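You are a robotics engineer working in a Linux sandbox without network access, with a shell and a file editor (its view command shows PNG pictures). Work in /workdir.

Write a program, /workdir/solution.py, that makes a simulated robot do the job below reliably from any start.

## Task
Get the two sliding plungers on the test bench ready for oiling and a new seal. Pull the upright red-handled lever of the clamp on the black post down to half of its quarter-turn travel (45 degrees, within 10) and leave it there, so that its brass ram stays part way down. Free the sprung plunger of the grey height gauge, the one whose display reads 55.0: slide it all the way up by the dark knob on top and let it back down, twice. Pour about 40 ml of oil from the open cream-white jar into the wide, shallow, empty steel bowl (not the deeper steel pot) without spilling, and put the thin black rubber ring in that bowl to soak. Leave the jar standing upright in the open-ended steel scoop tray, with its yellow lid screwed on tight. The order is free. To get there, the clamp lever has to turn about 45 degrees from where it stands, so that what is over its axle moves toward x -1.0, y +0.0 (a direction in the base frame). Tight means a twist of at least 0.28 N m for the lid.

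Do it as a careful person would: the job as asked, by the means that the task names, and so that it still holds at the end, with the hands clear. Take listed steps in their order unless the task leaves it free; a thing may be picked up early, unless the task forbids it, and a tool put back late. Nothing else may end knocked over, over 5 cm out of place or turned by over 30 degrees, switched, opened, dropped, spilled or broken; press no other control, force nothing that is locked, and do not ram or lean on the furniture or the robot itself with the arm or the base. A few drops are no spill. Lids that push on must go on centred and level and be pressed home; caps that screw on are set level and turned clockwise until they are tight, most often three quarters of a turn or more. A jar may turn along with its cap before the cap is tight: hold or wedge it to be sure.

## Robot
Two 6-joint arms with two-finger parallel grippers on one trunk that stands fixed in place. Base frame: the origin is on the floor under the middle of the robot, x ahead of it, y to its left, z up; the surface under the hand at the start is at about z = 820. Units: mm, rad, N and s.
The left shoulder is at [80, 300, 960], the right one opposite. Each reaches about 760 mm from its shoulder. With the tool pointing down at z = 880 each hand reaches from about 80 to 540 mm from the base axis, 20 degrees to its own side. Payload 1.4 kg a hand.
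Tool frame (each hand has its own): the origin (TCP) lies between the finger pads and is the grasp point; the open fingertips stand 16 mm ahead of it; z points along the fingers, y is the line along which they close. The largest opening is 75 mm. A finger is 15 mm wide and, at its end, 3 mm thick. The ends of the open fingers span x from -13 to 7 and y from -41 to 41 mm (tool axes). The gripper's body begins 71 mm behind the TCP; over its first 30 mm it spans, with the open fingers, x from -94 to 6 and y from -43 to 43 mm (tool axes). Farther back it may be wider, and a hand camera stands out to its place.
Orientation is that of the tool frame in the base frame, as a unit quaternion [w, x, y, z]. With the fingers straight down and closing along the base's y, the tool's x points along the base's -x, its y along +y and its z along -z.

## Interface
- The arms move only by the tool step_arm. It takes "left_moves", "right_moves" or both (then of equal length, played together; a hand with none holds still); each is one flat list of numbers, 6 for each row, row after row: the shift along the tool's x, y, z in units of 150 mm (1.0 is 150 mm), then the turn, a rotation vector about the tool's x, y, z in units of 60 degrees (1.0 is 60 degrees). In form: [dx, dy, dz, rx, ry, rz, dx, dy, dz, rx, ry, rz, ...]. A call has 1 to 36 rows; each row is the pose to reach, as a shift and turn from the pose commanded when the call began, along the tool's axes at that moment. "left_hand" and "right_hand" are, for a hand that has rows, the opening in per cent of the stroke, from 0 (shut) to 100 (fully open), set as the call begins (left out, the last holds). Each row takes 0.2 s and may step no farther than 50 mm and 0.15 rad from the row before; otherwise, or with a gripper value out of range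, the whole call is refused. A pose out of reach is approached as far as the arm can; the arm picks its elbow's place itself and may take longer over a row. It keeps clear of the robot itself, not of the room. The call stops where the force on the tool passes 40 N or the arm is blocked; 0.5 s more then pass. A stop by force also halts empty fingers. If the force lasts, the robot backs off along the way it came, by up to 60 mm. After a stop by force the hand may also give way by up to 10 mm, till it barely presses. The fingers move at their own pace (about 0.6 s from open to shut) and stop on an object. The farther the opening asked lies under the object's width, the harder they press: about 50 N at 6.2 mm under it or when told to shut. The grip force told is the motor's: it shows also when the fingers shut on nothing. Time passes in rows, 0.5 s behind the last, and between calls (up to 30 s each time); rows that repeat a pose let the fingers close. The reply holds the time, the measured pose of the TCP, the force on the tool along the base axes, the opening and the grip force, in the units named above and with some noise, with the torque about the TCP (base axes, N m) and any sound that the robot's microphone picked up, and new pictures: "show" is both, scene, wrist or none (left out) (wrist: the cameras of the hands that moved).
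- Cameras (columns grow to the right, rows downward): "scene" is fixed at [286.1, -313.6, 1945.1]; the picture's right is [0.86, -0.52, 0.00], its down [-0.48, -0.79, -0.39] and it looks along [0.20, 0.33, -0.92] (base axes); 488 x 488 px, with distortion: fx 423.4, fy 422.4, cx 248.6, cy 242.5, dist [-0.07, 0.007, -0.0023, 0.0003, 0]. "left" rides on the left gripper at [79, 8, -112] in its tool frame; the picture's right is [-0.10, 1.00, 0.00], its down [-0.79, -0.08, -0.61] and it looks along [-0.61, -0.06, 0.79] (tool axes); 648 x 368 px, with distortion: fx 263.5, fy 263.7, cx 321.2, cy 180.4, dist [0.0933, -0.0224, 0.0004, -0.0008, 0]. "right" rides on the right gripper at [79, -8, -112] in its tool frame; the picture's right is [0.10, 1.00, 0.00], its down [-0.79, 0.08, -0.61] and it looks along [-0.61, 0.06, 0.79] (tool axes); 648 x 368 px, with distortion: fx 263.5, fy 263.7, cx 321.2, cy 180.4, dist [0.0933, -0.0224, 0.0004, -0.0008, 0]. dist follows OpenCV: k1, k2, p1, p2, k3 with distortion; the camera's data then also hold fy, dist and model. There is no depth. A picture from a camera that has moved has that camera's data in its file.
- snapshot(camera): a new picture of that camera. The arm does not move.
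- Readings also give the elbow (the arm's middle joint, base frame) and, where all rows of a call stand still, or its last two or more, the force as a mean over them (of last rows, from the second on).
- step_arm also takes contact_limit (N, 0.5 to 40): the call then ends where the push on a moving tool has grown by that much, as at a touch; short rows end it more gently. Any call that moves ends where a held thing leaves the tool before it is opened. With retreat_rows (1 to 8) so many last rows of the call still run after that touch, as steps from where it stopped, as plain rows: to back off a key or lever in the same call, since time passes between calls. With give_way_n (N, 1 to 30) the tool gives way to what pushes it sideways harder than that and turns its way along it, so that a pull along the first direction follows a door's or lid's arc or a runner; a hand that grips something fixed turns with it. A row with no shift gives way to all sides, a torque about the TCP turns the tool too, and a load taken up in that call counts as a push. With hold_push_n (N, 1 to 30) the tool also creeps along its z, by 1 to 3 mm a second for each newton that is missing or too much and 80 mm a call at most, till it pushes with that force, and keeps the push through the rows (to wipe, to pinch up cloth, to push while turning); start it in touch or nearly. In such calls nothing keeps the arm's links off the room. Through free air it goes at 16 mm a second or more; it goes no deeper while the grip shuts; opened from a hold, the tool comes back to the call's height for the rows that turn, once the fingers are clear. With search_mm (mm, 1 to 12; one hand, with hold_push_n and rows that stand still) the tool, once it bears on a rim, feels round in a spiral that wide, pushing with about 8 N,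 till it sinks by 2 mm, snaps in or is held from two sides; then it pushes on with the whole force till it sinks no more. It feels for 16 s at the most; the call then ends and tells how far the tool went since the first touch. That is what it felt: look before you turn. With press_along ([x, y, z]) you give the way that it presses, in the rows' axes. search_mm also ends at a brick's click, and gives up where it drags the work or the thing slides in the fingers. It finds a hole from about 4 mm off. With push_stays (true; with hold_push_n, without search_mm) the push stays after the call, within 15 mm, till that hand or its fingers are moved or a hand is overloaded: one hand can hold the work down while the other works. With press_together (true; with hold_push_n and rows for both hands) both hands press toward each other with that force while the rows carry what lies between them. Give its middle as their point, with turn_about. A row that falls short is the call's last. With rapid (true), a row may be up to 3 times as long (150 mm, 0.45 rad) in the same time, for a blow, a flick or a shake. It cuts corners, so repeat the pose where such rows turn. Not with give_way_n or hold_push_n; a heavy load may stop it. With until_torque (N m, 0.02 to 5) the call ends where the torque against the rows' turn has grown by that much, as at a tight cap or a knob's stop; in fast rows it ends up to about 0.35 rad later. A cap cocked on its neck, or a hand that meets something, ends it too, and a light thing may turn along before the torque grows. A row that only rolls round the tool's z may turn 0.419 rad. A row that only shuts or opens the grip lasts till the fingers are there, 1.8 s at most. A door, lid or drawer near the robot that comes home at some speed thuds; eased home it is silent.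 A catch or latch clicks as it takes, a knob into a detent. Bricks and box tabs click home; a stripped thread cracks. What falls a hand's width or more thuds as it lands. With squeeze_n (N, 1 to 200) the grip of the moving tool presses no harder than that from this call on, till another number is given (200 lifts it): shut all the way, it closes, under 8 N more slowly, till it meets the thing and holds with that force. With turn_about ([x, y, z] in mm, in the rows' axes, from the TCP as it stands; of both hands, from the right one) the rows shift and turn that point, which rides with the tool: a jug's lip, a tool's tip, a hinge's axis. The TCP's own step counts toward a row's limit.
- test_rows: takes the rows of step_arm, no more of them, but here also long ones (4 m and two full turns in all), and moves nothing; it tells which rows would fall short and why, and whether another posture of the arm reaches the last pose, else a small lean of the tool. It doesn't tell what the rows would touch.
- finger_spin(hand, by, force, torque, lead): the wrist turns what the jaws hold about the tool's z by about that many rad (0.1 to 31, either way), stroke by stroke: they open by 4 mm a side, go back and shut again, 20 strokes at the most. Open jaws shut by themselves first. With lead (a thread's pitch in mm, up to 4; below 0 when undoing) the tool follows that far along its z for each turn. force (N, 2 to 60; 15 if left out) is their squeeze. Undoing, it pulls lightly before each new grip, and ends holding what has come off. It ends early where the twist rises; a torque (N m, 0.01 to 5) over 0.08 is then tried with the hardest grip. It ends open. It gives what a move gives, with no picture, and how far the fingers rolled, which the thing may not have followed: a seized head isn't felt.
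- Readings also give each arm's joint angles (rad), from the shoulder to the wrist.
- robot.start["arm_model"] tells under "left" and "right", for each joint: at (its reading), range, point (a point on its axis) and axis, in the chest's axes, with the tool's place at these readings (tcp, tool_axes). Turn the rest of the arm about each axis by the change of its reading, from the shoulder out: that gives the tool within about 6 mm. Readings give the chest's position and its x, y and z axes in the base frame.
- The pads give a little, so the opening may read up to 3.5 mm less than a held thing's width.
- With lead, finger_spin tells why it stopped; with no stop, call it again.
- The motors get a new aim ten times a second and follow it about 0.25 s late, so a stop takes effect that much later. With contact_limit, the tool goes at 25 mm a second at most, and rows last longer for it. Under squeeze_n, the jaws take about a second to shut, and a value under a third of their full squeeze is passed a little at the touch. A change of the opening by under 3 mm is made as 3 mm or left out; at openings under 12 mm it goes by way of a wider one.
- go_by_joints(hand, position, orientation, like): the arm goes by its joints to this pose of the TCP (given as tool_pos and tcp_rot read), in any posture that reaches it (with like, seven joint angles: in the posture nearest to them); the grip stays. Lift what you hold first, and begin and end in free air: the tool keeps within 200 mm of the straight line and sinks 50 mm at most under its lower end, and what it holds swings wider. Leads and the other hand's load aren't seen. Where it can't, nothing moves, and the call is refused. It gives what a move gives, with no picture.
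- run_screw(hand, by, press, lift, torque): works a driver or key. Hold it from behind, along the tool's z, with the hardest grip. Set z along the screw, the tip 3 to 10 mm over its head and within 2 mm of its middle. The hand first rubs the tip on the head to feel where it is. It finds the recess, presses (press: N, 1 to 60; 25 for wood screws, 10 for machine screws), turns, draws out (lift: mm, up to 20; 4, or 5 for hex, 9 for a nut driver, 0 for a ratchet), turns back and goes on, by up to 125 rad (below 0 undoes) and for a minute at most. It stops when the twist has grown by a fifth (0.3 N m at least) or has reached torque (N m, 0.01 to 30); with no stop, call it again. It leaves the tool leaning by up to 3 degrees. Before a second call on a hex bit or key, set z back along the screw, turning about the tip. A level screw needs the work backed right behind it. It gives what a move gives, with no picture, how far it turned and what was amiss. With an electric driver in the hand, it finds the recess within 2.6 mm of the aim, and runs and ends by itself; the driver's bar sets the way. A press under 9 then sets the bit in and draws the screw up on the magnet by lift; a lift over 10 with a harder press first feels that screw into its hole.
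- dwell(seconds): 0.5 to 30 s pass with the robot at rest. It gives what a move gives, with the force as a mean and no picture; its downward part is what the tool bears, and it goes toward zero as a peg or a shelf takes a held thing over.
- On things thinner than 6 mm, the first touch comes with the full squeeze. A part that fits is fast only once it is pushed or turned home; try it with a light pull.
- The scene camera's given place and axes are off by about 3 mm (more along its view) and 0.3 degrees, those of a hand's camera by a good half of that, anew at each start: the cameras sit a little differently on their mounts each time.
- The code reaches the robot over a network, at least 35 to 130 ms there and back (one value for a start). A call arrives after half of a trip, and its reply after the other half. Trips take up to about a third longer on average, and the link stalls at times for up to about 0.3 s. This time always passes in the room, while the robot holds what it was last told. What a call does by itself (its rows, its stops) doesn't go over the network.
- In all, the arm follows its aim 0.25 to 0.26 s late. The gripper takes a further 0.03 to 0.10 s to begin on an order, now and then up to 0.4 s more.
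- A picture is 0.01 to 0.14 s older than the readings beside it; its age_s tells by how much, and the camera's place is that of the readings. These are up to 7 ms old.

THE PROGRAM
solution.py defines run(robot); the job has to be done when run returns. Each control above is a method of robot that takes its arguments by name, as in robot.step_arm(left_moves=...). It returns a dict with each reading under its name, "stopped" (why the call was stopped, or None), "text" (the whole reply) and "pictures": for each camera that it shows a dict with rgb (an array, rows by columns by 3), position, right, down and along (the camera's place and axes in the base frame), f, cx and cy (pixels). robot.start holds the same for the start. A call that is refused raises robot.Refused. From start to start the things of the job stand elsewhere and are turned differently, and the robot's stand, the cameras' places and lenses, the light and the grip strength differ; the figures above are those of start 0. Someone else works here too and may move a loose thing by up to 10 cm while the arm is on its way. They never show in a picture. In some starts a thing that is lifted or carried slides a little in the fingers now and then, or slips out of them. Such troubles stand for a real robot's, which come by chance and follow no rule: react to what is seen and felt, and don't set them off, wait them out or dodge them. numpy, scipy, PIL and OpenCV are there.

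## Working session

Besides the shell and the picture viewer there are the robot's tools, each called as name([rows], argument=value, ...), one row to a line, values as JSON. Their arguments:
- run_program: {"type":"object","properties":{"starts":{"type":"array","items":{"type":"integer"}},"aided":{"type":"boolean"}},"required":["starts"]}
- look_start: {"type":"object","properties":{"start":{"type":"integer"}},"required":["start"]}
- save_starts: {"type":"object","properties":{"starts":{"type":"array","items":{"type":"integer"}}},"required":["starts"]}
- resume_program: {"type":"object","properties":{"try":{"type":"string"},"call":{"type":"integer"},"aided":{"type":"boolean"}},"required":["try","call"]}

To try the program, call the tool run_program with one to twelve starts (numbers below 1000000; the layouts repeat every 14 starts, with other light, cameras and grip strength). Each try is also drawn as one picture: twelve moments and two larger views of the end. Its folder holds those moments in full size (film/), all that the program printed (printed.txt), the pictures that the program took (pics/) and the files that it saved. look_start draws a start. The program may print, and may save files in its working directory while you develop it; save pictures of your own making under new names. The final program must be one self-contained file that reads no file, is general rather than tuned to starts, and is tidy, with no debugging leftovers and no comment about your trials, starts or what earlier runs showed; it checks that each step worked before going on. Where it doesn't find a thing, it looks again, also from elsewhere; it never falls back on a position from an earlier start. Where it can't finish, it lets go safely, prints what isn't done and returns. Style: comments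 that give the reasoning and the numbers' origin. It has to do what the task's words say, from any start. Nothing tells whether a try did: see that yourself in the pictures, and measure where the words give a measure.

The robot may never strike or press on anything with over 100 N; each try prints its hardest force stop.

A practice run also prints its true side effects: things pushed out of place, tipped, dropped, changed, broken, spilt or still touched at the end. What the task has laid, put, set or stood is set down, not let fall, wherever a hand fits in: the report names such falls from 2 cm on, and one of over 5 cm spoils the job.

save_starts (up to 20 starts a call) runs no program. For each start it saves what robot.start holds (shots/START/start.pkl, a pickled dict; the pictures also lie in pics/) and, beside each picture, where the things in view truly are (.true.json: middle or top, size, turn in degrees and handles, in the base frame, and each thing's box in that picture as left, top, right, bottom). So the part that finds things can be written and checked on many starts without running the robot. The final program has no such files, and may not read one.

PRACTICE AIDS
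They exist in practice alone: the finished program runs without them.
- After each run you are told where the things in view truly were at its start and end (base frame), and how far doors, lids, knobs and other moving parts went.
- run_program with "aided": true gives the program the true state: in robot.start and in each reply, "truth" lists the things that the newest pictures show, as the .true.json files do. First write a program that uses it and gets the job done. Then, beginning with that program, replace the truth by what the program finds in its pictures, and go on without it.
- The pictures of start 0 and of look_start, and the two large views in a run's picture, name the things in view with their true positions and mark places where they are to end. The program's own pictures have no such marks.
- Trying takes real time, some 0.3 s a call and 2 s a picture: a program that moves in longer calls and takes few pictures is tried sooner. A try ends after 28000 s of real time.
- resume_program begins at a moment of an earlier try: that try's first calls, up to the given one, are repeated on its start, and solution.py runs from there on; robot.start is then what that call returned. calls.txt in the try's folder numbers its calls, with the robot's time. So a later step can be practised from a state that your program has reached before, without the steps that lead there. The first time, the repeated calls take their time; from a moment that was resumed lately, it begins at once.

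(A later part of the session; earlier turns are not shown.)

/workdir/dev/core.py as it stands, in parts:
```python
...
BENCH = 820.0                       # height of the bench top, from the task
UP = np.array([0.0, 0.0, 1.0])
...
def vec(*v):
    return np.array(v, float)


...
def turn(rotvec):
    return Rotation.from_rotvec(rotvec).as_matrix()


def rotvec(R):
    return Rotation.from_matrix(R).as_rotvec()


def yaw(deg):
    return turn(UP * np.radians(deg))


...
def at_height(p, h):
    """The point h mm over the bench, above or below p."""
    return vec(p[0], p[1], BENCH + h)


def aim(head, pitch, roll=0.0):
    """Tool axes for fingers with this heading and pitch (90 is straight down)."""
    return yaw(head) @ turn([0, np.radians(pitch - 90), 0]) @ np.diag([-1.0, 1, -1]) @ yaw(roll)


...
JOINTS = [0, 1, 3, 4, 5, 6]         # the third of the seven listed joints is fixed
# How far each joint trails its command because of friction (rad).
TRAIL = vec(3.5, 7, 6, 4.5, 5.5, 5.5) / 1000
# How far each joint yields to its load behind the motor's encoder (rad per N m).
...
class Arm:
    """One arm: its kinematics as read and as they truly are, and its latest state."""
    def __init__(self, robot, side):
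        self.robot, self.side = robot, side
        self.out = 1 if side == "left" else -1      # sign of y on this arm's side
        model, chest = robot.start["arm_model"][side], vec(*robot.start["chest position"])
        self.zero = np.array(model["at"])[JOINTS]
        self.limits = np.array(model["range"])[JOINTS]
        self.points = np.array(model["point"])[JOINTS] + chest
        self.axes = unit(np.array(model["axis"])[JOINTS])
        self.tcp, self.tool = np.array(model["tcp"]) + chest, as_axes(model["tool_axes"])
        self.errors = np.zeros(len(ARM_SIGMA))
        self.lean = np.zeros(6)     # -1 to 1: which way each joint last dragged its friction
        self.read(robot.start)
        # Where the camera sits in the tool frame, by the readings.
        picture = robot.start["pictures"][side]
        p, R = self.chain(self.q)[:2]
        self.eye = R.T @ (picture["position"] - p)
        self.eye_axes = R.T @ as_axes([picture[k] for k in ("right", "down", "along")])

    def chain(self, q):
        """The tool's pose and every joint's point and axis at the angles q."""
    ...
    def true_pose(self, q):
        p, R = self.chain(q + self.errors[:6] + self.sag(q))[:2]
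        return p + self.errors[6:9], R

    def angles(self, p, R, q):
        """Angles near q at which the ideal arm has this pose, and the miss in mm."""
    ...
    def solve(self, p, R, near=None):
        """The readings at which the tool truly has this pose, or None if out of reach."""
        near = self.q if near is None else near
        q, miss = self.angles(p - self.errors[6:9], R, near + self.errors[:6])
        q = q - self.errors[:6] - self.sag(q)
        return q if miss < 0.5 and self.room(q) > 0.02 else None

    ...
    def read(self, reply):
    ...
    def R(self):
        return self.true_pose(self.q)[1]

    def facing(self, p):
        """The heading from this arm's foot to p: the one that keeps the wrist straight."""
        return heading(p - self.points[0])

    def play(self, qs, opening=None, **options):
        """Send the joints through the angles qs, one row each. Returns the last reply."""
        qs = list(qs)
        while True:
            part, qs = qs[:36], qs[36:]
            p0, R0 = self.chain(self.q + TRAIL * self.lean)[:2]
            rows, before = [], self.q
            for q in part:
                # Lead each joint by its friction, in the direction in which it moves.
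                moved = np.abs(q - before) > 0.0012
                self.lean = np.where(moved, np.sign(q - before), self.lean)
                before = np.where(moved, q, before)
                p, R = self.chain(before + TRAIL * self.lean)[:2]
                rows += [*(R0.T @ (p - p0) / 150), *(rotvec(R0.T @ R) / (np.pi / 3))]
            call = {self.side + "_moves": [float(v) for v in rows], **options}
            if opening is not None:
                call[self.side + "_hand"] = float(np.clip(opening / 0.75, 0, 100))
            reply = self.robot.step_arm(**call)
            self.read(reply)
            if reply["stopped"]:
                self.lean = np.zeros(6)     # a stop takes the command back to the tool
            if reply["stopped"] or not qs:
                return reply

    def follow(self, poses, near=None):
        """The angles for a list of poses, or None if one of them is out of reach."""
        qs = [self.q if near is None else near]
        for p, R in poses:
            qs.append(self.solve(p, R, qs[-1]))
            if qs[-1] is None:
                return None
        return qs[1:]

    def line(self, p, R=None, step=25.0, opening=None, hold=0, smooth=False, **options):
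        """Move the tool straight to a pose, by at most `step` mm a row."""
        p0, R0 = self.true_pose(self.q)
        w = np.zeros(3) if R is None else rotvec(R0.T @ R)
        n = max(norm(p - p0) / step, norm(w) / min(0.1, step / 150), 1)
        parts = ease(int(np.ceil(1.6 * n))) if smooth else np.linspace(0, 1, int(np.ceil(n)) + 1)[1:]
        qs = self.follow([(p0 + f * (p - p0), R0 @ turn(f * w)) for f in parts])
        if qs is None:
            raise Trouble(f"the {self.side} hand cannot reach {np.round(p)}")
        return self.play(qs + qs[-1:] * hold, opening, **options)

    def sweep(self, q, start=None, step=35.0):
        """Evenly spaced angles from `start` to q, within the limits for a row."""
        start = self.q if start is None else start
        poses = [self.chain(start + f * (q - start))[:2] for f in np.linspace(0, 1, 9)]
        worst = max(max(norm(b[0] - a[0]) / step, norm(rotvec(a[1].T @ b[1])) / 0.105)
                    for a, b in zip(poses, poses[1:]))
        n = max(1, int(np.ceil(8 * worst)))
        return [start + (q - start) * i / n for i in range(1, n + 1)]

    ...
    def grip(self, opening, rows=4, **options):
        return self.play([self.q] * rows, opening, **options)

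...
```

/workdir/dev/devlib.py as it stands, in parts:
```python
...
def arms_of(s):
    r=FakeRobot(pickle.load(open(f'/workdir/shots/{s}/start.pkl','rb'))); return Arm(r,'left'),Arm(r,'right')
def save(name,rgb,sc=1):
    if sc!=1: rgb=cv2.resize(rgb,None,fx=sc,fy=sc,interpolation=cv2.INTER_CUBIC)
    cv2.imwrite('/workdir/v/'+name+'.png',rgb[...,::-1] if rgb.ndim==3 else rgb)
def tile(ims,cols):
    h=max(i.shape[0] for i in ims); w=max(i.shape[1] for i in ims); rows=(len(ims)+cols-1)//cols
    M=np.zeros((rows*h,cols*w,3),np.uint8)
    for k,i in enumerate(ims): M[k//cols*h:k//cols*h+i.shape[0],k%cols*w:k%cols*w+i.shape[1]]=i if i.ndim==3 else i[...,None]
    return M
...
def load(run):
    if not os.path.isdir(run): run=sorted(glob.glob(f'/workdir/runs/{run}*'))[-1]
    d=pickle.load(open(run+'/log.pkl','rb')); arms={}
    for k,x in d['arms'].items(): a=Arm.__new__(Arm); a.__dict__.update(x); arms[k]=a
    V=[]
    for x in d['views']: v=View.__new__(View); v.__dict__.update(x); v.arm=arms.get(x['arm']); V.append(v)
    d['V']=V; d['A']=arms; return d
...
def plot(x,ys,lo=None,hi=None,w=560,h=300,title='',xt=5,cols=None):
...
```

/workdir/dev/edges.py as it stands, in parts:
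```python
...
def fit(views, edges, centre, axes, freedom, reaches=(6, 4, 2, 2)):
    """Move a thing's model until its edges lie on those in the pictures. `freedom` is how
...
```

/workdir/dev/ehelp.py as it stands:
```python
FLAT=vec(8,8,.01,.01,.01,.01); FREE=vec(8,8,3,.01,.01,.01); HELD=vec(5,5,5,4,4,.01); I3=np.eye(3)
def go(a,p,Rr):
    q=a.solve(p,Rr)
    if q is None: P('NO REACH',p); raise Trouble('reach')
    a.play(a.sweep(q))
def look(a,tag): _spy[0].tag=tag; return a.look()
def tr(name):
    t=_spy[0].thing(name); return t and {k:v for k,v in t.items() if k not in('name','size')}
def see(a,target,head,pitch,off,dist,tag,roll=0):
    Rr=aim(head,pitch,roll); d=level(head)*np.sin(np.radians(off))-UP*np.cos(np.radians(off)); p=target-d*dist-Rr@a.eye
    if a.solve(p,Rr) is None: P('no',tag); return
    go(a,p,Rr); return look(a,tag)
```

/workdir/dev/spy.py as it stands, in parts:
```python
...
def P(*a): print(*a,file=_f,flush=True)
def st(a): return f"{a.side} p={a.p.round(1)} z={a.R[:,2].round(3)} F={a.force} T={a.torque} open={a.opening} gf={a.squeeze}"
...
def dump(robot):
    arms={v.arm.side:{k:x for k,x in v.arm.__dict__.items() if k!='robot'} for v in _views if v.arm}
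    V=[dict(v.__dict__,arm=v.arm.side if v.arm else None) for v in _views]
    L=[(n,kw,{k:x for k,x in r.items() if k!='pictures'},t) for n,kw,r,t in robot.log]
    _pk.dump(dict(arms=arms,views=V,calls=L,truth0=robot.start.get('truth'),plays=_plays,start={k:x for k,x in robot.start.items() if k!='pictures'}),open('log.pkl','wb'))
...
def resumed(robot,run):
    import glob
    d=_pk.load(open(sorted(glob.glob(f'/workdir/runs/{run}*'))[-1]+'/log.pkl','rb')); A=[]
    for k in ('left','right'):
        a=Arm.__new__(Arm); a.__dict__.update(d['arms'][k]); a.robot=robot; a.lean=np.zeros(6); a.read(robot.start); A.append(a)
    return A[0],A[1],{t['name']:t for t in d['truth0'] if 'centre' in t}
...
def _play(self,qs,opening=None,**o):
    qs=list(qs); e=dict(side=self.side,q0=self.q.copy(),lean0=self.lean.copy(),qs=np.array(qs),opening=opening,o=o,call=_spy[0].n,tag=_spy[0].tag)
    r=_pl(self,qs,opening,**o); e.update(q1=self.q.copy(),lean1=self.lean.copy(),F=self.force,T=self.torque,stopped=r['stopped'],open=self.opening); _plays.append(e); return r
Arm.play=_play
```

```bash
cd /workdir/dev; cat > t17.py <<'E'
from devlib import *
d=load('011'); L=d['A']['left']
L.read(d['start']); p,R=L.chain(L.q)[:2]; qc=L.q.copy(); D=[];TAU=[];LE=[];Q=[]
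for n,kw,r,t in d['calls']:
    if n!='step_arm': continue
    if 'hold_push_n' in kw or r['stopped']: break
    m=np.array(kw['left_moves'][-6:]); p=p+R@m[:3]*150; R=R@turn(m[3:]*np.pi/3)
    L.read(r); qc,_=L.angles(p,R,L.q); tp,_,P_,ax=L.chain(L.q)
    tau=np.cross(ax,(tp-P_)/1000)@L.force+ax@L.torque
    D.append((qc-L.q)*1000); TAU.append(tau); Q.append(L.q)
D=np.array(D); TAU=np.array(TAU); pl=d['plays']
for k in range(len(D)): print(k,D[k].round(1),TAU[k],pl[k]['lean1'].astype(int),((pl[k]['qs'][-1]-pl[k]['q1'])*1000).round(1))
for j in range(6):
    a=np.polyfit(D[:,j],TAU[:,j],1); print(j,a*[1000,1],np.std(np.polyval(a,D[:,j])-TAU[:,j]))
E
python3 t17.py
```

```text
0 [  7.2   9.   -5.8 -12.2  14.4   7.5] [ 0.06 -0.02 -0.25 -0.16 -0.07  0.02] [ 1  1 -1 -1  1  1] [ 3.7  2.   0.2 -7.7  8.9  2. ]
1 [ -0.1  10.6  -5.1 -17.7  10.9  -9.2] [-0.02  0.94  2.79  2.11 -0.05  0.02] [ 1  1 -1 -1  1 -1] [-4.7 -0.5  5.  -8.7 -3.5 -0.6]
2 [ -6.   11.6   9.5 -16.3  -0.9  -5.6] [ 0.19 -1.37 -1.88 -0.97 -0.06  0.09] [-1  1  1 -1 -1 -1] [ 1.1  0.3  2.9  1.3 -0.8  2.9]
3 [-6.9 11.6  4.5 -6.1 -2.  -1.4] [ 0.04 -0.43  0.03  0.27 -0.01 -0.04] [-1  1  1  1 -1  1] [ 0.3  0.3 -5.   1.2 -1.9 -6.8]
4 [-4.4 10.9 -7.7 -7.3  4.9 -4.3] [ 0.15  0.99  1.62  0.95 -0.04  0.09] [-1  1 -1  1 -1 -1] [ 2.7 -0.2 -0.3  0.   6.9  8.1]
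5 [ -5.   15.7 -10.1 -16.6  12.6   1.7] [ 0.2   0.67  2.48  1.92 -0.1   0.04] [-1  1 -1 -1  1  1] [ 0.6  2.8  2.4 -3.1 -2.5 -3.7]
6 [ -5.   16.8   1.5 -10.8   1.3  -9. ] [ 0.72 -0.84 -1.29 -0.72 -0.26  0.11] [-1  1  1 -1 -1 -1] [ 0.7  1.  -0.   5.6 -0.2  0.3]
7 [-3.3 17.4 -3.5  0.4  5.9 -2.6] [-0.08  0.73  0.99  0.49  0.09 -0.03] [-1  1  1  1 -1 -1] [ 2.4  1.6 -5.   2.2  4.3  6.6]
8 [  1.3  16.4 -14.8  -0.8  17.4   6.7] [ 0.01 -0.21 -0.21 -0.04 -0.   -0.04] [ 1  1 -1  1  1  1] [-2.3 -1.2  0.8 -1.2  0.4 -1.5]
9 [ -3.6  14.8 -12.4 -11.6  11.9  -6.4] [ 0.17  0.86  2.02  1.4  -0.12  0.06] [-1  1 -1 -1  1 -1] [ 2.  -2.6  3.1 -1.8 -5.1 -2.1]
10 [ 0.6  1.1 -2.  -3.6  0.6 -3. ] [ 0.62 -1.11 -1.84 -1.1  -0.19  0.09] [ 1 -1  1 -1 -1 -1] [-2.8  0.3 -1.9  8.3 -0.4  3.4]
11 [  0.3  16.9 -14.5 -10.8  12.    2.4] [-0.48  0.3   1.25  1.02  0.16 -0.09] [ 1  1 -1 -1  1  1] [ 1.2  1.5  1.1 -8.6  1.6 -5. ]
12 [ -1.6  18.2 -12.1 -16.    9.8  -5.8] [ 0.14  0.71  2.44  1.87 -0.05  0.  ] [ 1  1 -1 -1  1 -1] [-0.5  0.8  4.  -6.3 -2.1  3.1]
13 [ -2.1  17.5 -10.6 -12.5   8.7  -5.3] [-0.16 -0.01  0.61  0.6   0.06 -0.02] [ 1  1 -1 -1  1 -1] [-0.5 -0.7  1.5  3.5 -1.1  0.4]
14 [ -1.  -15.4 -26.8  -6.3  11.   -3.8] [-0.14  1.88  1.03  0.09  0.02 -0.02] [ 1 -1 -1  1  1 -1] [  0.9 -18.4 -19.1  -1.5   2.    1.3]
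15 [ -0.5 -12.7   6.4 -30.4  12.2  -4.4] [ 0.21  0.4  -0.87 -0.82 -0.1  -0.02] [ 1 -1  1 -1  1  1] [ 1.5 -5.3  7.6  2.2 -8.9 -1.7]
16 [ -4.5  12.   -4.  -26.8  -0.1 -11.6] [-0.1  -0.34 -0.08  0.13  0.06  0.08] [ 1  1  1 -1 -1 -1] [-3.1  8.3 -7.5  2.9 -0.9  4.4]
17 [ -3.5  14.5  -4.5 -25.7   1.2   0.1] [-0.19 -0.57 -0.47 -0.07  0.13 -0.08] [ 1  1  1 -1 -1  1] [ 0.7  2.3 -0.   0.8  2.   0.8]
18 [ -3.1  16.7  -0.2 -33.2  10.2  -3.9] [ 0.1  -0.02  0.57  0.46 -0.02 -0.05] [ 1  1  1 -1  1  1] [ 1.3  2.1  4.8 -7.6 -1.9 -3.1]
19 [ -1.7  21.6   6.9 -36.8   4.2  -4.8] [-0.25 -1.27 -0.48  0.22  0.11  0.01] [ 1  1  1 -1 -1 -1] [ 0.8  4.5  7.6 -3.9  5.  10.2]
20 [ -5.7  33.2  -6.9 -32.3   6.7  -5.7] [ 0.23 -0.44  0.97  0.99 -0.06 -0.07] [ 1  1 -1 -1  1  1] [ -2.8  11.8  -1.5   4.1  -8.4 -11.8]
21 [ -2.4  33.8  -5.7 -34.9  11.1  -3.8] [ 0.01 -0.06 -0.04  0.01 -0.01 -0.02] [ 1  1 -1 -1  1  1] [ 3.3  0.6  1.1 -2.6  4.4  1.9]
22 [ -3.3   5.  -10.1  -5.8   8.9  -0.4] [ 0.03  0.49  0.19 -0.16 -0.03 -0.02] [-1 -1 -1  1  1  1] [  4.1  -7.2 -17.5  25.7  -4.3   0.7]
23 [ -3.3   2.  -11.3  -2.2   8.9  -0.5] [ 0.02  0.94  0.98  0.18 -0.01 -0.03] [-1 -1 -1  1  1  1] [-0.9 -1.4 -2.7  3.4 -0.7 -0.8]
24 [ -5.4  26.4 -29.7   8.4  13.1   3.1] [ 0.49  1.16  2.63  2.18 -0.18  0.02] [-1  1 -1  1  1  1] [-4.2  5.9  2.2 -4.   2.3 -1.8]
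25 [-4.9 20.2 -6.4  0.3 14.8 -3. ] [ 0.09 -0.58 -1.18 -0.93 -0.07  0.06] [-1  1  1 -1  1 -1] [ 0.6 -6.2 11.5  0.8  1.7  4.9]
26 [ -4.8   4.2 -15.5   5.9  15.6   6.5] [ 0.23  0.67  1.03  0.65 -0.13 -0.05] [-1 -1  1 -1  1  1] [ 0.5 -1.9 -9.3  6.5  0.8 -1.6]
27 [ -5.    0.4 -14.6   0.6  13.7  -0. ] [ 0.06  0.96  1.44  0.93 -0.1  -0.  ] [-1 -1 -1  1  1 -1] [  0.1  -4.2  13.4 -14.5  -1.1   4.4]
28 [-3.6 -2.4 -1.1 -4.3 13.4  2.2] [ 0.15 -1.28 -2.75 -2.2  -0.03 -0.04] [-1 -1  1 -1  1  1] [ 1.6 -2.8  1.6  4.1 -1.5 -8.7]
29 [-0.3 -5.8  2.8 -6.7  3.1 -3.7] [-0.04 -1.35 -2.83 -2.24  0.08  0.06] [ 1 -1  1  1 -1 -1] [ -3.6  -3.3   3.7 -11.4   0.6   5. ]
30 [-5.3 16.   7.6 -9.   6.3  5.5] [ 0.1  -0.1   0.59  0.7  -0.   -0.03] [-1  1  1 -1 -1  1] [ 3.1  4.7 10.3  4.3  3.9 -0.6]
31 [-0.9 17.   3.1 -1.  11.8  2.3] [-0.54  0.29  1.66  1.55  0.14 -0.11] [1 1 1 1 1 1] [-2.5  0.8 -4.5 -1.  -5.4 -4. ]
32 [ -6.3  13.7 -10.5  -3.8   4.6  -0.4] [-0.09  0.84  1.88  1.44  0.09 -0.02] [-1  1 -1  1 -1 -1] [ 1.5 -2.4 -1.6 -3.9  3.8  8.3]
33 [-2.1 -2.2 -5.5 -5.3 12.   3.6] [-0.17  0.31  0.79  0.68  0.   -0.05] [ 1 -1 -1 -1  1  1] [-2.9 -1.8  4.5  7.8 -3.8 -6.8]
34 [-7.2 -2.2 -3.4  2.8  1.7 -3. ] [ 0.14 -0.17 -1.16 -1.14 -0.04  0.04] [-1 -1  1  1 -1 -1] [ 1.9 -0.  -9.8 -1.1  0.6  4.2]
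35 [-1.1 -4.6 -7.1 -5.5  5.9  3. ] [-0.39  1.07  1.04  0.35  0.23 -0.11] [ 1 -1 -1  1 -1  1] [-0.9 -2.4  8.3 -9.3  4.7 -4.9]
36 [-3.5 21.  -4.  -6.1 13.2 -6.7] [ 0.08 -0.57  0.08  0.47 -0.05  0.04] [ 1  1  1 -1  1 -1] [-1.9  9.5 -5.2  6.8 -3.8  2.5]
37 [ -6.   22.3 -21.4   5.8   6.2   4.9] [ 0.21  0.66  1.26  0.86 -0.03  0.03] [-1  1 -1  1 -1  1] [ 4.4  1.4 -5.1  2.8  4.1  0.5]
38 [ -0.9  22.2 -23.    6.2  13.1   2.9] [ 0.09 -0.01  0.01  0.01 -0.08 -0.  ] [ 1  1 -1  1  1  1] [-1.9 -0.3 -1.6  0.4 -4.1 -1.5]
39 [ -0.4  22.2 -23.4   6.6  13.1   3.4] [-0.11  0.2   0.69  0.57 -0.02  0.01] [ 1  1 -1  1  1  1] [ 0.5 -0.  -0.4  0.4 -0.   0.5]
40 [  0.7   7.4 -19.9   7.   14.1   4.5] [-0.6   0.95  1.21  0.7   0.23 -0.09] [ 1  1 -1  1  1  1] [ -0.5 -15.2   3.6   0.6   0.8  -0.6]
41 [  0.5  -9.2   9.8 -16.4   4.3   7.6] [-0.4  -0.38 -1.65 -1.36  0.05  0.2 ] [ 1 -1  1 -1 -1  1] [ 0.  -0.5  9.4 -9.7  0.8  3.5]
42 [  1.2  -7.8   8.9 -16.    6.9  11.8] [-0.44 -0.89 -1.98 -1.32  0.01  0.21] [ 1 -1  1 -1 -1  1] [ 0.8  0.7 -0.8  0.4  3.4  4.3]
43 [-2.3  7.8  0.1 -6.7 11.4  2.9] [-0.67 -0.42 -0.99 -0.65  0.18  0.09] [ 1  1  1 -1  1  1] [-3.1  0.9 -7.7  8.8 -6.4 -8.6]
44 [ -7.7   9.  -18.7   1.    3.4  -4.8] [ 0.29  1.32  1.6   0.65  0.08 -0.11] [-1  1 -1  1 -1 -1] [ 1.6  2.2 -6.7 -1.3  3.1  3.2]
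45 [ -2.9  10.8 -12.8  -5.6  15.4   7.5] [-0.24 -0.06 -0.38 -0.3  -0.03  0.04] [ 1  1 -1 -1  1  1] [-2.2  1.7  5.9  2.4  0.9  1.4]
46 [-4.2 12.   3.5 -0.3 14.2  8. ] [ 0.31 -1.04 -1.31 -0.6  -0.27  0.05] [-1  1  1  1  1  1] [ 5.7  1.2  4.4 -3.8 -0.3  0.3]
47 [ 2.9 14.5 -4.4 -2.6  9.8  4.9] [ 0.05 -0.74 -0.98 -0.43 -0.17  0.08] [ 1  1  1 -1  1  1] [ 0.2  2.5 -7.8  6.8 -4.7 -2.6]
48 [  1.3  16.4 -21.4   3.    3.8   2.3] [-0.23  0.48  0.96  0.62  0.26 -0.07] [ 1  1 -1  1 -1 -1] [-1.5  1.8 -4.9 -3.5  4.9  8.3]
49 [ -3.7  15.2   0.2 -11.2  13.4   5.3] [ 0.13 -0.3  -0.37 -0.12 -0.13  0.04] [-1  1  1 -1  1  1] [ 2.1 -0.   9.7 -5.3 -1.3 -7.8]
50 [-2.4 17.5 -9.5 -0.7  3.  -2.7] [-0.36  0.04  0.3   0.29  0.19 -0.06] [ 1  1  1 -1 -1 -1] [-4.9  2.9 -9.7 10.5  0.5  3.1]
51 [-7.2 21.  -1.  -9.7  4.8  6.8] [-0.02 -0.97 -1.28 -0.53 -0.1   0.09] [-1  1  1 -1 -1  1] [ 2.3  3.6  8.6 -9.1  2.4 -0.5]
52 [ -2.9  23.   10.5 -21.2  14.7   4.3] [ 0.02 -1.1  -0.15  0.63 -0.08 -0.08] [ 1  1  1 -1  1  1] [ -1.8   1.8  11.6 -11.5  -0.2  -2.8]
53 [ -7.9  26.4  19.7 -30.9  15.4  -7.1] [-0.04 -2.22 -1.95 -0.29 -0.18  0.09] [-1  1  1 -1  1 -1] [ 1.4  3.9  9.6 -9.8  0.5 -1.3]
54 [ -2.   43.3  10.2 -23.3  19.8  -1.9] [ 0.2  -2.67 -1.91  0.05 -0.3   0.05] [ 1  1  1 -1  1 -1] [-0.9 16.6 -9.1  7.5  4.9  5.3]
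55 [ -3.   52.8  -1.4 -16.7  21.8   6.4] [-0.07 -1.43  0.62  1.62 -0.01 -0.3 ] [ 1  1 -1  1  1  1] [-1.9  9.5  0.6 -2.7  2.  -2.9]
56 [ -5.9  54.7  21.9 -38.6  24.7  -2.7] [ 0.18 -3.68 -2.83 -0.11 -0.38  0.08] [-1  1  1 -1  1 -1] [  3.7   1.4  12.2 -13.2   3.4   0.9]
0 [-34.12  -0.1 ] 0.25150374233958234
1 [-34.88   0.32] 0.8965217905967455
2 [-85.38  -0.36] 1.0678021332947276
3 [4.19 0.24] 0.9631632742831158
4 [-8.87  0.06] 0.11908523888928228
5 [-1.14  0.  ] 0.08116137704290806
```

```bash
cd /workdir/dev; grep -n "def \|step_arm\|P(" e2.py | head -30; ls ../runs/00[345]*/ | head -40; grep -n -i "ramp\|joint\|j[0-9]" ../runs/004_start3/*.txt | head -10
```

```text
1:def run(robot):
17:            W.do('step_arm',**{a.side+'_moves':a.rows(ps+ps[-1:]*2)})
26:                    W.do('step_arm',**{a.side+'_moves':a.rows(ps)}); W.snap(a.side,'back')
../runs/003_start3/:
calls.txt
film
film.png
log.pkl
pics
printed.txt
solution.py

../runs/004_start3/:
calls.txt
film
film.png
log.pkl
pics
printed.txt
sfm.pkl
solution.py

../runs/004_start4/:
calls.txt
film
film.png
log.pkl
pics
printed.txt
sfm.pkl
solution.py

../runs/005_start2/:
calls.txt
film
film.png
out.txt
pics
printed.txt
solution.py
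```

```bash
cd /workdir/dev; cat > e8.py <<'E'
@spied
def run(robot):
    L,R,T=resumed(robot,'006'); LOG=[]
    go(L,vec(330,200,1000),aim(-20,70)); q0=L.solve(vec(313,8,935),aim(-49,90,-60)); L.play(L.sweep(q0))
    sent=[L.q+TRAIL*L.lean]
    def send(qs,tag):
        p0,R0=L.chain(sent[0])[:2]; rows=[]
        for q in qs: p,Rr=L.chain(q)[:2]; rows+=[*(R0.T@(p-p0)/150),*(rotvec(R0.T@Rr)/(np.pi/3))]
        r=robot.step_arm(left_moves=[float(v) for v in rows]); L.read(r); sent[0]=qs[-1]; LOG.append((tag,qs[-1]-q0,L.q-q0,L.force,L.torque))
    sg=vec(1,1,-1,1,-1,1)
    for s in list(range(0,26,2))+list(range(26,-26,-2))+list(range(-26,27,2)): send([q0+sg*s/1000],'ramp')
    rng=np.random.default_rng(0)
    for k in range(12):
        t=q0+rng.normal(0,.005,6); send([t+sg*a/1000 for a in (20,-17,14,-12,10,-8,6,-4,2,0)],'dither1')
    for k in range(12):
        t=q0+rng.normal(0,.005,6); send([t+sg*a/1000 for a in np.repeat((14,-12,10,-9,8,-7,6,-5,4,-3,0),2)],'dither2')
    for k in range(12):
        t=q0+rng.normal(0,.005,6); send([t+sg*a/1000 for a in (30,30,30,22,15,10,6,3,1,0)],'mono')
    for k in range(12):
        t=q0+rng.normal(0,.005,6); send([t+sg*a/1000 for a in (30,30,30,30,0)],'step')
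    for k in range(12):
        t=q0+rng.normal(0,.005,6); send([t+sg*a/1000 for a in (30,30,30,30,20,10,0)],'fast')
    _pk.dump((q0,LOG),open('id.pkl','wb')); look(L,'x')
E
cat core.py edges.py models.py survey.py spy.py ehelp.py e8.py > ../solution.py
cat > t18.py <<'E'
from devlib import *
q0,LOG=pickle.load(open(sorted(glob.glob('/workdir/runs/*/id.pkl'))[-1],'rb')); L,_=arms_of(7)
C=np.array([l[1] for l in LOG if l[0]=='ramp'])*1000; Q=np.array([l[2] for l in LOG if l[0]=='ramp'])*1000
save('a',tile([plot(np.arange(len(C)),[C[:,j],Q[:,j],C[:,j]-Q[:,j]],-35,35,title=str(j),xt=10) for j in range(6)],3))
for tag in dict.fromkeys(l[0] for l in LOG):
    E=np.array([l[2]-l[1] for l in LOG if l[0]==tag]); X=np.array([L.chain(q0+l[2])[0]-L.chain(q0+l[1])[0] for l in LOG if l[0]==tag])
    print(tag,'mean',E.mean(0)*1000,'sd',E.std(0)*1000,'mm sd',X.std(0))
E
```

```text
(no output)
```

resume_program(try="006_start7", call=36, aided=true)

```text
start 7: the program ran to its end; ended at 270 s after 129 calls; force stops 0; side effects: none; picture: runs/012_start7/film.png
truly, at the start (base frame, mm): clamp lever middle [688.0, -208.0, 1068.0], turned to 0.0 degrees (shut 0.0, open 90.0); gauge lifting knob middle [670.0, 110.0, 1030.0], slid to -0.0 (shut 0.0, open 40.0); rubber o-ring middle [304.0, -89.0, 822.0], turned 153.0 degrees; weigh bowl top [462.0, -121.0, 824.0], turned -54.0 degrees; assembly oil jar middle [519.0, 50.0, 864.0], turned -132.0 degrees; weighing bowl middle [462.0, -121.0, 848.0], turned -54.0 degrees; steel scoop tray top [395.0, 268.0, 822.0], turned 76.0 degrees; steel scoop tray middle [384.0, 246.0, 855.0], turned 76.0 degrees; lid middle [390.0, 80.0, 827.0], turned -180.0 degrees; dust cap middle [628.0, 386.0, 889.0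], turned -180.0 degrees; capped sample valve middle [628.0, 386.0, 862.0], turned -180.0 degrees; water pot middle [650.0, -330.0, 865.0], turned 180.0 degrees; tally button middle [650.0, 242.0, 880.0], slid to -0.0 (shut 0.0, open 4.0); dust cap middle [628.0, 434.0, 889.0], turned -180.0 degrees; capped sample valve middle [628.0, 434.0, 862.0], turned -180.0 degrees; tally zero button middle [650.0, 215.0, 880.0], slid to -0.0 (shut 0.0, open 4.0)
truly, at the end (base frame, mm): clamp lever middle [688.0, -208.0, 1068.0], turned to 0.0 degrees (shut 0.0, open 90.0); gauge lifting knob middle [670.0, 110.0, 1030.0], slid to -0.0 (shut 0.0, open 40.0); rubber o-ring middle [304.0, -89.0, 822.0], turned 153.0 degrees; weigh bowl top [462.0, -121.0, 824.0], turned -54.0 degrees; assembly oil jar middle [519.0, 50.0, 864.0], turned -132.0 degrees; weighing bowl middle [462.0, -121.0, 848.0], turned -54.0 degrees; steel scoop tray top [395.0, 268.0, 822.0], turned 76.0 degrees; lid middle [390.0, 80.0, 827.0], turned -180.0 degrees; steel scoop tray middle [384.0, 246.0, 855.0], turned 76.0 degrees; marker cap middle [623.0, -60.0, 830.0], turned -10.0 degrees; marker pen middle [632.0, -10.0, 829.0], turned -10.0 degrees; sprung seal head middle [660.0, -180.0, 929.0], slid to -0.0 (shut 0.0, open 5.0); clamp ram middle [660.0, -180.0, 982.0], slid to 0.0 (shut 0.0, open 33.0); tally zero button middle [650.0, 215.0, 880.0], slid to -0.0 (shut 0.0, open 4.0); tally button middle [650.0, 242.0, 880.0], slid to -0.0 (shut 0.0, open 4.0); sponge middle [630.0, -445.0, 836.0]
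truly, parts that move: clamp lever turns from 0 (shut) to 90 (open) degrees: 0 at the start, 0 to 0 on the way, 0 at the end; gauge lifting knob slides from 0 (shut) to 40 (open) mm: -0 at the start, -0 to -0 on the way, -0 at the end; tally button slides from 0 (shut) to 4 (open) mm: -0 at the start, -0 to -0 on the way, -0 at the end; tally zero button slides from 0 (shut) to 4 (open) mm: -0 at the start, -0 to -0 on the way, -0 at the end; sprung seal head slides from 0 (shut) to 5 (open) mm: -0 at the start, -0 to -0 on the way, -0 at the end; clamp ram slides from 0 (shut) to 33 (open) mm: 0 at the start, 0 to 0 on the way, 0 at the end
```

```bash
cd /workdir/dev; python3 t18.py
```

```text
ramp mean [-4.57  1.76  1.13 -0.55 -2.64 -4.32] sd [ 3.18 11.99  8.29  5.23  6.48  4.36] mm sd [1.13 1.99 2.8 ]
dither1 mean [-4.35  4.66  2.02 -1.4  -5.5  -3.13] sd [1.23 2.93 3.49 3.43 1.17 2.07] mm sd [0.55 0.38 1.37]
dither2 mean [-4.49  4.    1.97 -1.25 -5.43 -3.6 ] sd [1.08 2.78 2.59 2.17 1.31 2.18] mm sd [0.61 0.57 1.14]
mono mean [ -1.49  17.64  -3.96   3.39 -13.17   0.85] sd [0.81 3.12 4.52 4.2  2.85 1.52] mm sd [0.62 0.47 0.4 ]
step mean [  1.47  19.14  -2.26  -0.22 -11.17   1.84] sd [1.84 3.9  4.17 3.05 2.24 2.62] mm sd [0.67 0.35 0.55]
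fast mean [ -0.58  20.53  -8.37   6.23 -12.23   0.18] sd [1.11 2.2  3.18 3.42 2.07 2.39] mm sd [0.42 0.48 0.51]
```

View /workdir/v/a.png

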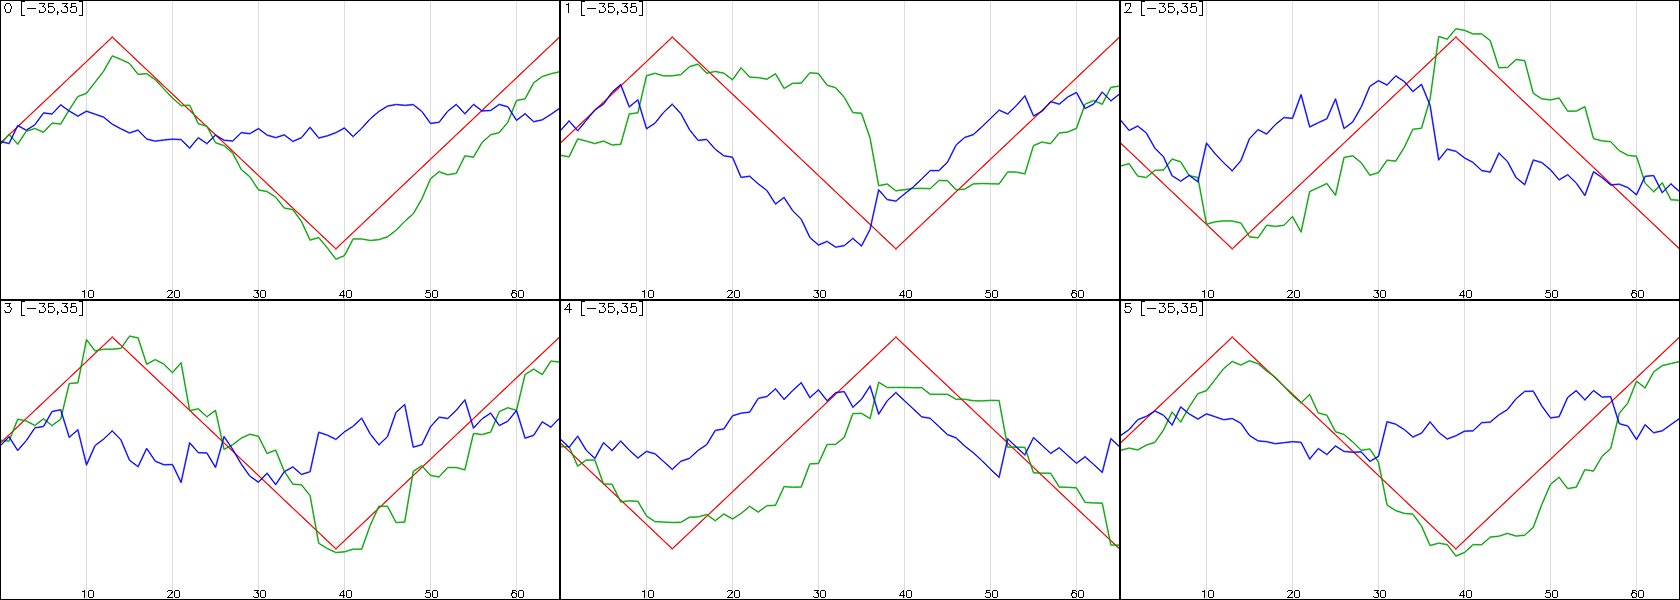

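```bash
cd /workdir/dev; cat > t19.py <<'E'
from devlib import *
d=load('012'); L=d['A']['left']; R=d['A']['right']; J=[];Q=[];Pp=[];F=[]
for n,kw,r,t in d['calls']:
    if n!='step_arm': continue
    R.read(r); J.append(np.array(r['right_joint angles'])[JOINTS]); Q.append(R.q); Pp.append(r['right_tool_pos']); F.append(np.r_[r['right_force'],r['right_torque']])
print('joint sd',np.std(J,0)*1000,'q sd',np.std(Q,0)*1000,'diff',(np.mean(J,0)-np.mean(Q,0))*1000,'pos sd',np.std(Pp,0),'F',np.std(F,0))
q0,LOG=pickle.load(open(sorted(glob.glob('/workdir/runs/*/id.pkl'))[-1],'rb'))
D=[];T=[]
for l in LOG:
    tp,_,P_,ax=L.chain(q0+l[2]); T.append(np.cross(ax,(tp-P_)/1000)@l[3]+ax@l[4]); D.append(l[1]-l[2])
D=np.array(D);T=np.array(T); X=np.c_[D,np.ones(len(D))]; print(np.linalg.lstsq(X,T,rcond=None)[0].T.round(1)); print((T-X@np.linalg.lstsq(X,T,rcond=None)[0]).std(0))
print([ (l[3].round(1)) for l in LOG[:40:3]])
E
python3 t19.py
```

```text
Traceback (most recent call last):
  File "/workdir/dev/t19.py", line 2, in <module>
    d=load('012'); L=d['A']['left']; R=d['A']['right']; J=[];Q=[];Pp=[];F=[]
                                       ~~~~~~^^^^^^^^^
KeyError: 'right'
```

```bash
cd /workdir/dev; sed -i "s/R=d\['A'\]\['right'\]/R=arms_of(7)[1]/" t19.py; python3 t19.py
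```

```text
joint sd [1.34 1.13 2.95 1.54 1.39 0.97] q sd [1.04 0.83 2.9  1.81 1.48 0.68] diff [ 0.63  1.15 -0.42  0.01  0.97  0.37] pos sd [0.12 0.24 0.67] F [0.5  0.72 0.8  0.02 0.02 0.02]
[[  -0.3   12.3   -6.5  -19.9   19.2   -2.7   -0. ]
 [   9.3   -3.8  -94.   -97.9  -12.4    6.6   -0.1]
 [  72.1   40.5 -174.8 -221.1  -11.7   -3.1   -0.2]
 [  67.6   44.8 -112.5 -157.8   -3.7   -8.2   -0.2]
 [  10.1   -0.2  -12.4  -10.2  -11.9    0.1    0. ]
 [ -13.5   -6.6   20.1   25.6    3.8    1.4    0. ]]
[0.23 0.35 0.79 0.6  0.09 0.1 ]
[array([ 0.2, -1. ,  1.7]), array([ 3.3, -3. ,  1.7]), array([ 0.5, -1.1,  1.1]), array([-2.5,  4.6, -1. ]), array([-1.8,  3.1, -0.9]), array([-3.7,  3.1, -1. ]), array([-1. ,  0.1,  1. ]), array([ 0.3, -0.8,  1.1]), array([ 2.7, -3.3,  1.3]), array([ 0.7, -2.5, -0.5]), array([ 2.9, -3.6,  0.5]), array([ 6.8, -7.6,  2.9]), array([ 7. , -7.5,  2.6]), array([-0.8, -0.2, -2.3])]
```

```bash
cd /workdir/dev; python3 - <<'E'
s=open('core.py').read()
a=s.index("    def play(self"); b=s.index("    def follow(self")
s=s[:a]+'''    def play(self, qs, opening=None, touching=False, push=None, **options):
        """Send the joints through the angles qs, one row each, and return the last reply.
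        In free air the command is corrected by what the joints fell short; when `touching`
        something it is not, so that the push stays known. `push` is a force to exert (N)."""
        qs, count, push_before = list(qs), 0, self.push
        push = np.zeros(3) if push is None else push
        while True:
            p0, R0 = self.chain(self.sent)[:2]
            rows = []
            for q in qs[count:count + 36]:
                count += 1
                # Lead each joint by its friction, in the direction in which it moves.
                moved = np.abs(q - self.goal) > 0.0012
                self.lean = np.where(moved, np.sign(q - self.goal), self.lean)
                self.goal = np.where(moved, q, self.goal)
                self.push = push_before + (push - push_before) * count / len(qs)
                p, _, points, axes = self.chain(q)
                spring = np.cross(axes, (p - points) / 1000) @ self.push / STIFFNESS
                self.sent = q + TRAIL * self.lean + self.short + spring
                p, R = self.chain(self.sent)[:2]
                rows += [*(R0.T @ (p - p0) / 150), *(rotvec(R0.T @ R) / (np.pi / 3))]
            call = {self.side + "_moves": [float(v) for v in rows], **options}
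            if opening is not None:
                call[self.side + "_hand"] = float(np.clip(opening / 0.75, 0, 100))
            reply = self.robot.step_arm(**call)
            self.read(reply)
            if reply["stopped"]:        # a stop takes the command back to the tool
                self.rest()
            if reply["stopped"] or count == len(qs):
                break
        if not touching:
            self.goal, self.short = self.q, self.sent - self.q - TRAIL * self.lean
        return reply

    def rest(self):
        """Take it that the command lies where the arm is."""
        self.sent, self.goal = self.q, self.q
        self.lean = np.zeros(6)     # -1 to 1: which way each joint last dragged its friction
        self.short = np.zeros(6)    # what each joint falls short apart from that
        self.push = np.zeros(3)

'''+s[b:]
s=s.replace('''        self.lean = np.zeros(6)     # -1 to 1: which way each joint last dragged its friction
        self.read(robot.start)
''','''        self.read(robot.start)
        self.rest()
''')
s=s.replace("TRAIL = vec(3.5, 7, 6, 4.5, 5.5, 5.5) / 1000","TRAIL = vec(3.5, 12, 7.5, 4.5, 6, 4.5) / 1000\nSTIFFNESS = vec(80, 80, 80, 20, 20, 15)        # of the joints' controllers (N m per rad)")
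s=s.replace("p0, R0 = self.true_pose(self.q)\n        w = np","p0, R0 = self.true_pose(self.goal)\n        w = np")
s=s.replace("start = self.q if start is None else start","start = self.goal if start is None else start")
s=s.replace("return self.play([self.q] * rows, opening, **options)","return self.play([self.goal] * rows, opening, touching=True, **options)")
open('core.py','w').write(s)
s=open('spy.py').read()
s=s.replace("a.lean=np.zeros(6); a.read(robot.start)","a.read(robot.start); a.rest()")
s=s.replace("e.update(q1=","e.update(sent=self.sent.copy(),short=self.short.copy(),q1=")
s=s.replace("    arms={v.arm.side:{k:x for k,x in v.arm.__dict__.items() if k!='robot'} for v in _views if v.arm}","    arms={a.side:{k:x for k,x in a.__dict__.items() if k!='robot'} for a in _arms}")
s=s.replace("a.rest(); A.append(a)","a.rest(); A.append(a); _arms.append(a)")
s+='''_arms=[]
_ai=Arm.__init__
def _ainit(self,*a): _ai(self,*a); _arms.append(self)
Arm.__init__=_ainit
'''
open('spy.py','w').write(s)
E
cat > e9.py <<'E'
@spied
def run(robot):
    L,R,T=resumed(robot,'006'); C=lambda n:at_height(T[n]['centre'],0); JAR='assembly oil jar'
    jar=C(JAR)+[3,2,0]
    go(L,vec(330,200,1000),aim(-20,70))
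    Rr=aim(L.facing(jar),55)
    for back in (130,70):
        p=jar+42*UP-back*Rr[:,2]; L.line(p,Rr); e=L.p-p; v=look(L,'pre')
        j,_,sh,n=fit([v],jar_edges,jar,I3,FREE); P('jar',j,sh,n,e); jar=j
    g=jar+42*UP; L.line(g-35*Rr[:,2],Rr,step=12); P(L.p-g+35*Rr[:,2]); L.line(g,Rr,step=9); P(L.p-g); L.grip(0); P(st(L))
    p=L.p+UP*40; L.line(p,step=8,smooth=True); P(L.p-p)
    W=vec(315,15,BENCH); R2=aim(L.facing(W),55)
    L.line(W+72*UP,R2,step=20,smooth=True)
    L.line(W+55*UP,R2,step=8); L.line(W+34*UP,R2,step=4,touching=True); P(st(L))
    L.grip(75); L.line(L.p-90*R2[:,2],step=12); v=look(L,'set'); P(tr(JAR))
    jar,_,sh,n=fit([v],jar_edges,W,I3,FLAT); P('jar',jar,sh,n)
    L.line(L.p+40*UP)
    lid=C('lid')+[3,1,0]; Rr=aim(L.facing(lid),90,0)
    for h in (115,60):
        p=lid+h*UP; L.line(p,Rr); v=look(L,'lid'); lid,_,sh,n=fit([v],lid_edges,lid,I3,FLAT); P('lid',lid,sh,n,L.p-p)
    L.line(lid+35*UP,Rr,step=8); L.line(lid+19*UP,Rr,step=6); P(st(L)); L.grip(0); P(st(L)); look(L,'lidheld')
    L.line(lid+120*UP,step=12); v=look(L,'lidup'); P(tr('lid'),st(L))
    c,ax,sh,n=fit([v],lid_edges,L.p-18*UP,I3,HELD); inh=L.R.T@(c-L.p); P('lid in hand',inh,L.R.T@ax[:,2],sh,n)
    Rr=aim(L.facing(jar),90,-100)
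    L.line(jar+115*UP-Rr@inh,Rr,step=12); v=look(L,'over'); L.line(jar+100*UP-Rr@inh,Rr,step=8); look(L,'over')
    off=np.zeros(3); rng=np.random.default_rng(1); ins=[]
    def tap(o):
        L.line(jar+o+102*UP-Rr@inh,Rr,step=8,touching=True,hold=1); L.line(jar+o+76*UP-Rr@inh,Rr,step=5,touching=True)
        e=L.p+L.R@inh-jar; look(L,'tap'); t=tr('lid'); j=tr(JAR); P('tap',o[:2],e,L.force,vec(*t['centre'])-j['centre'],j['centre'],t['tilt'],j['tilt']); return e
    for k in range(22):
        o=np.r_[rng.uniform(-3,3,2),0]+[0,1,0]; e=tap(o)
        if e[2]<84: ins.append(o)
    o=np.mean(ins,0) if ins else np.zeros(3)
    for k in range(8):
        if tap(o+np.r_[rng.normal(0,.3*k,2),0])[2]<84: break
    else: return
    c=L.p
    def twist(a0,a1,force,n=6):
        qs=L.follow([(at_height(c,L.p[2]-BENCH),Rr@yaw(a)) for a in np.linspace(a0,a1,n+1)[1:]])
        r=L.play(qs+qs[-1:]*2,touching=True,push=-force*UP); P(a1,force,r['stopped'],st(L),L.q[5].round(2),[l for l in r['text'].split('\n') if 'sound' in l or 'hear' in l]); look(L,'turn'); P('    ',tr('lid'),tr(JAR)); return r
    for rep in range(3):
        F=(6,10,28)[rep]; twist(0,0,F)
        for k in range(5): twist(40*k,40*k+40,F)
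        twist(200,200,0); L.grip(72); twist(200,0,0,32); L.grip(0)
    L.line(L.p+40*UP); look(L,'lift'); P(st(L),tr('lid'),tr(JAR))
E
cat core.py edges.py models.py survey.py spy.py ehelp.py e9.py > ../solution.py
```

```text
(no output)
```

resume_program(try="006_start7", call=36, aided=true)

```text
start 7: the program ran to its end; ended at 250 s after 155 calls; force stops 0; side effects: none; picture: runs/013_start7/film.png
truly, at the start (base frame, mm): clamp lever middle [688.0, -208.0, 1068.0], turned to 0.0 degrees (shut 0.0, open 90.0); gauge lifting knob middle [670.0, 110.0, 1030.0], slid to -0.0 (shut 0.0, open 40.0); rubber o-ring middle [304.0, -89.0, 822.0], turned 153.0 degrees; weigh bowl top [462.0, -121.0, 824.0], turned -54.0 degrees; assembly oil jar middle [519.0, 50.0, 864.0], turned -132.0 degrees; weighing bowl middle [462.0, -121.0, 848.0], turned -54.0 degrees; steel scoop tray top [395.0, 268.0, 822.0], turned 76.0 degrees; steel scoop tray middle [384.0, 246.0, 855.0], turned 76.0 degrees; lid middle [390.0, 80.0, 827.0], turned -180.0 degrees; dust cap middle [628.0, 386.0, 889.0], turned -180.0 degrees; capped sample valve middle [628.0, 386.0, 862.0], turned -180.0 degrees; water pot middle [650.0, -330.0, 865.0], turned 180.0 degrees; tally button middle [650.0, 242.0, 880.0], slid to -0.0 (shut 0.0, open 4.0); dust cap middle [628.0, 434.0, 889.0], turned -180.0 degrees; capped sample valve middle [628.0, 434.0, 862.0], turned -180.0 degrees; tally zero button middle [650.0, 215.0, 880.0], slid to -0.0 (shut 0.0, open 4.0)
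truly, at the end (base frame, mm): clamp lever middle [688.0, -208.0, 1068.0], turned to 0.0 degrees (shut 0.0, open 90.0); gauge lifting knob middle [670.0, 110.0, 1030.0], slid to -0.0 (shut 0.0, open 40.0); rubber o-ring middle [304.0, -89.0, 822.0], turned 153.0 degrees; weigh bowl top [462.0, -121.0, 824.0], turned -54.0 degrees; assembly oil jar middle [274.0, 22.0, 864.0], turned -108.0 degrees; weighing bowl middle [462.0, -121.0, 848.0], turned -54.0 degrees; steel scoop tray top [395.0, 268.0, 822.0], turned 76.0 degrees; lid middle [274.0, 22.0, 904.0], turned 62.0 degrees; steel scoop tray middle [384.0, 246.0, 855.0], turned 76.0 degrees; marker cap middle [623.0, -60.0, 830.0], turned -10.0 degrees; marker pen middle [632.0, -10.0, 829.0], turned -10.0 degrees; clamp ram middle [660.0, -180.0, 982.0], slid to 0.0 (shut 0.0, open 33.0); sprung seal head middle [660.0, -180.0, 929.0], slid to -0.0 (shut 0.0, open 5.0); tally zero button middle [650.0, 215.0, 880.0], slid to -0.0 (shut 0.0, open 4.0); tally button middle [650.0, 242.0, 880.0], slid to -0.0 (shut 0.0, open 4.0); sponge middle [630.0, -445.0, 836.0]
truly, parts that move: clamp lever turns from 0 (shut) to 90 (open) degrees: 0 at the start, 0 to 0 on the way, 0 at the end; gauge lifting knob slides from 0 (shut) to 40 (open) mm: -0 at the start, -0 to -0 on the way, -0 at the end; tally button slides from 0 (shut) to 4 (open) mm: -0 at the start, -0 to -0 on the way, -0 at the end; tally zero button slides from 0 (shut) to 4 (open) mm: -0 at the start, -0 to -0 on the way, -0 at the end; clamp ram slides from 0 (shut) to 33 (open) mm: 0 at the start, 0 to 0 on the way, 0 at the end; sprung seal head slides from 0 (shut) to 5 (open) mm: -0 at the start, -0 to -0 on the way, -0 at the end; tester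 power switch turns from 0 (shut) to 60 (open) degrees: 0 at the start, 0 to 0 on the way, 0 at the end
```

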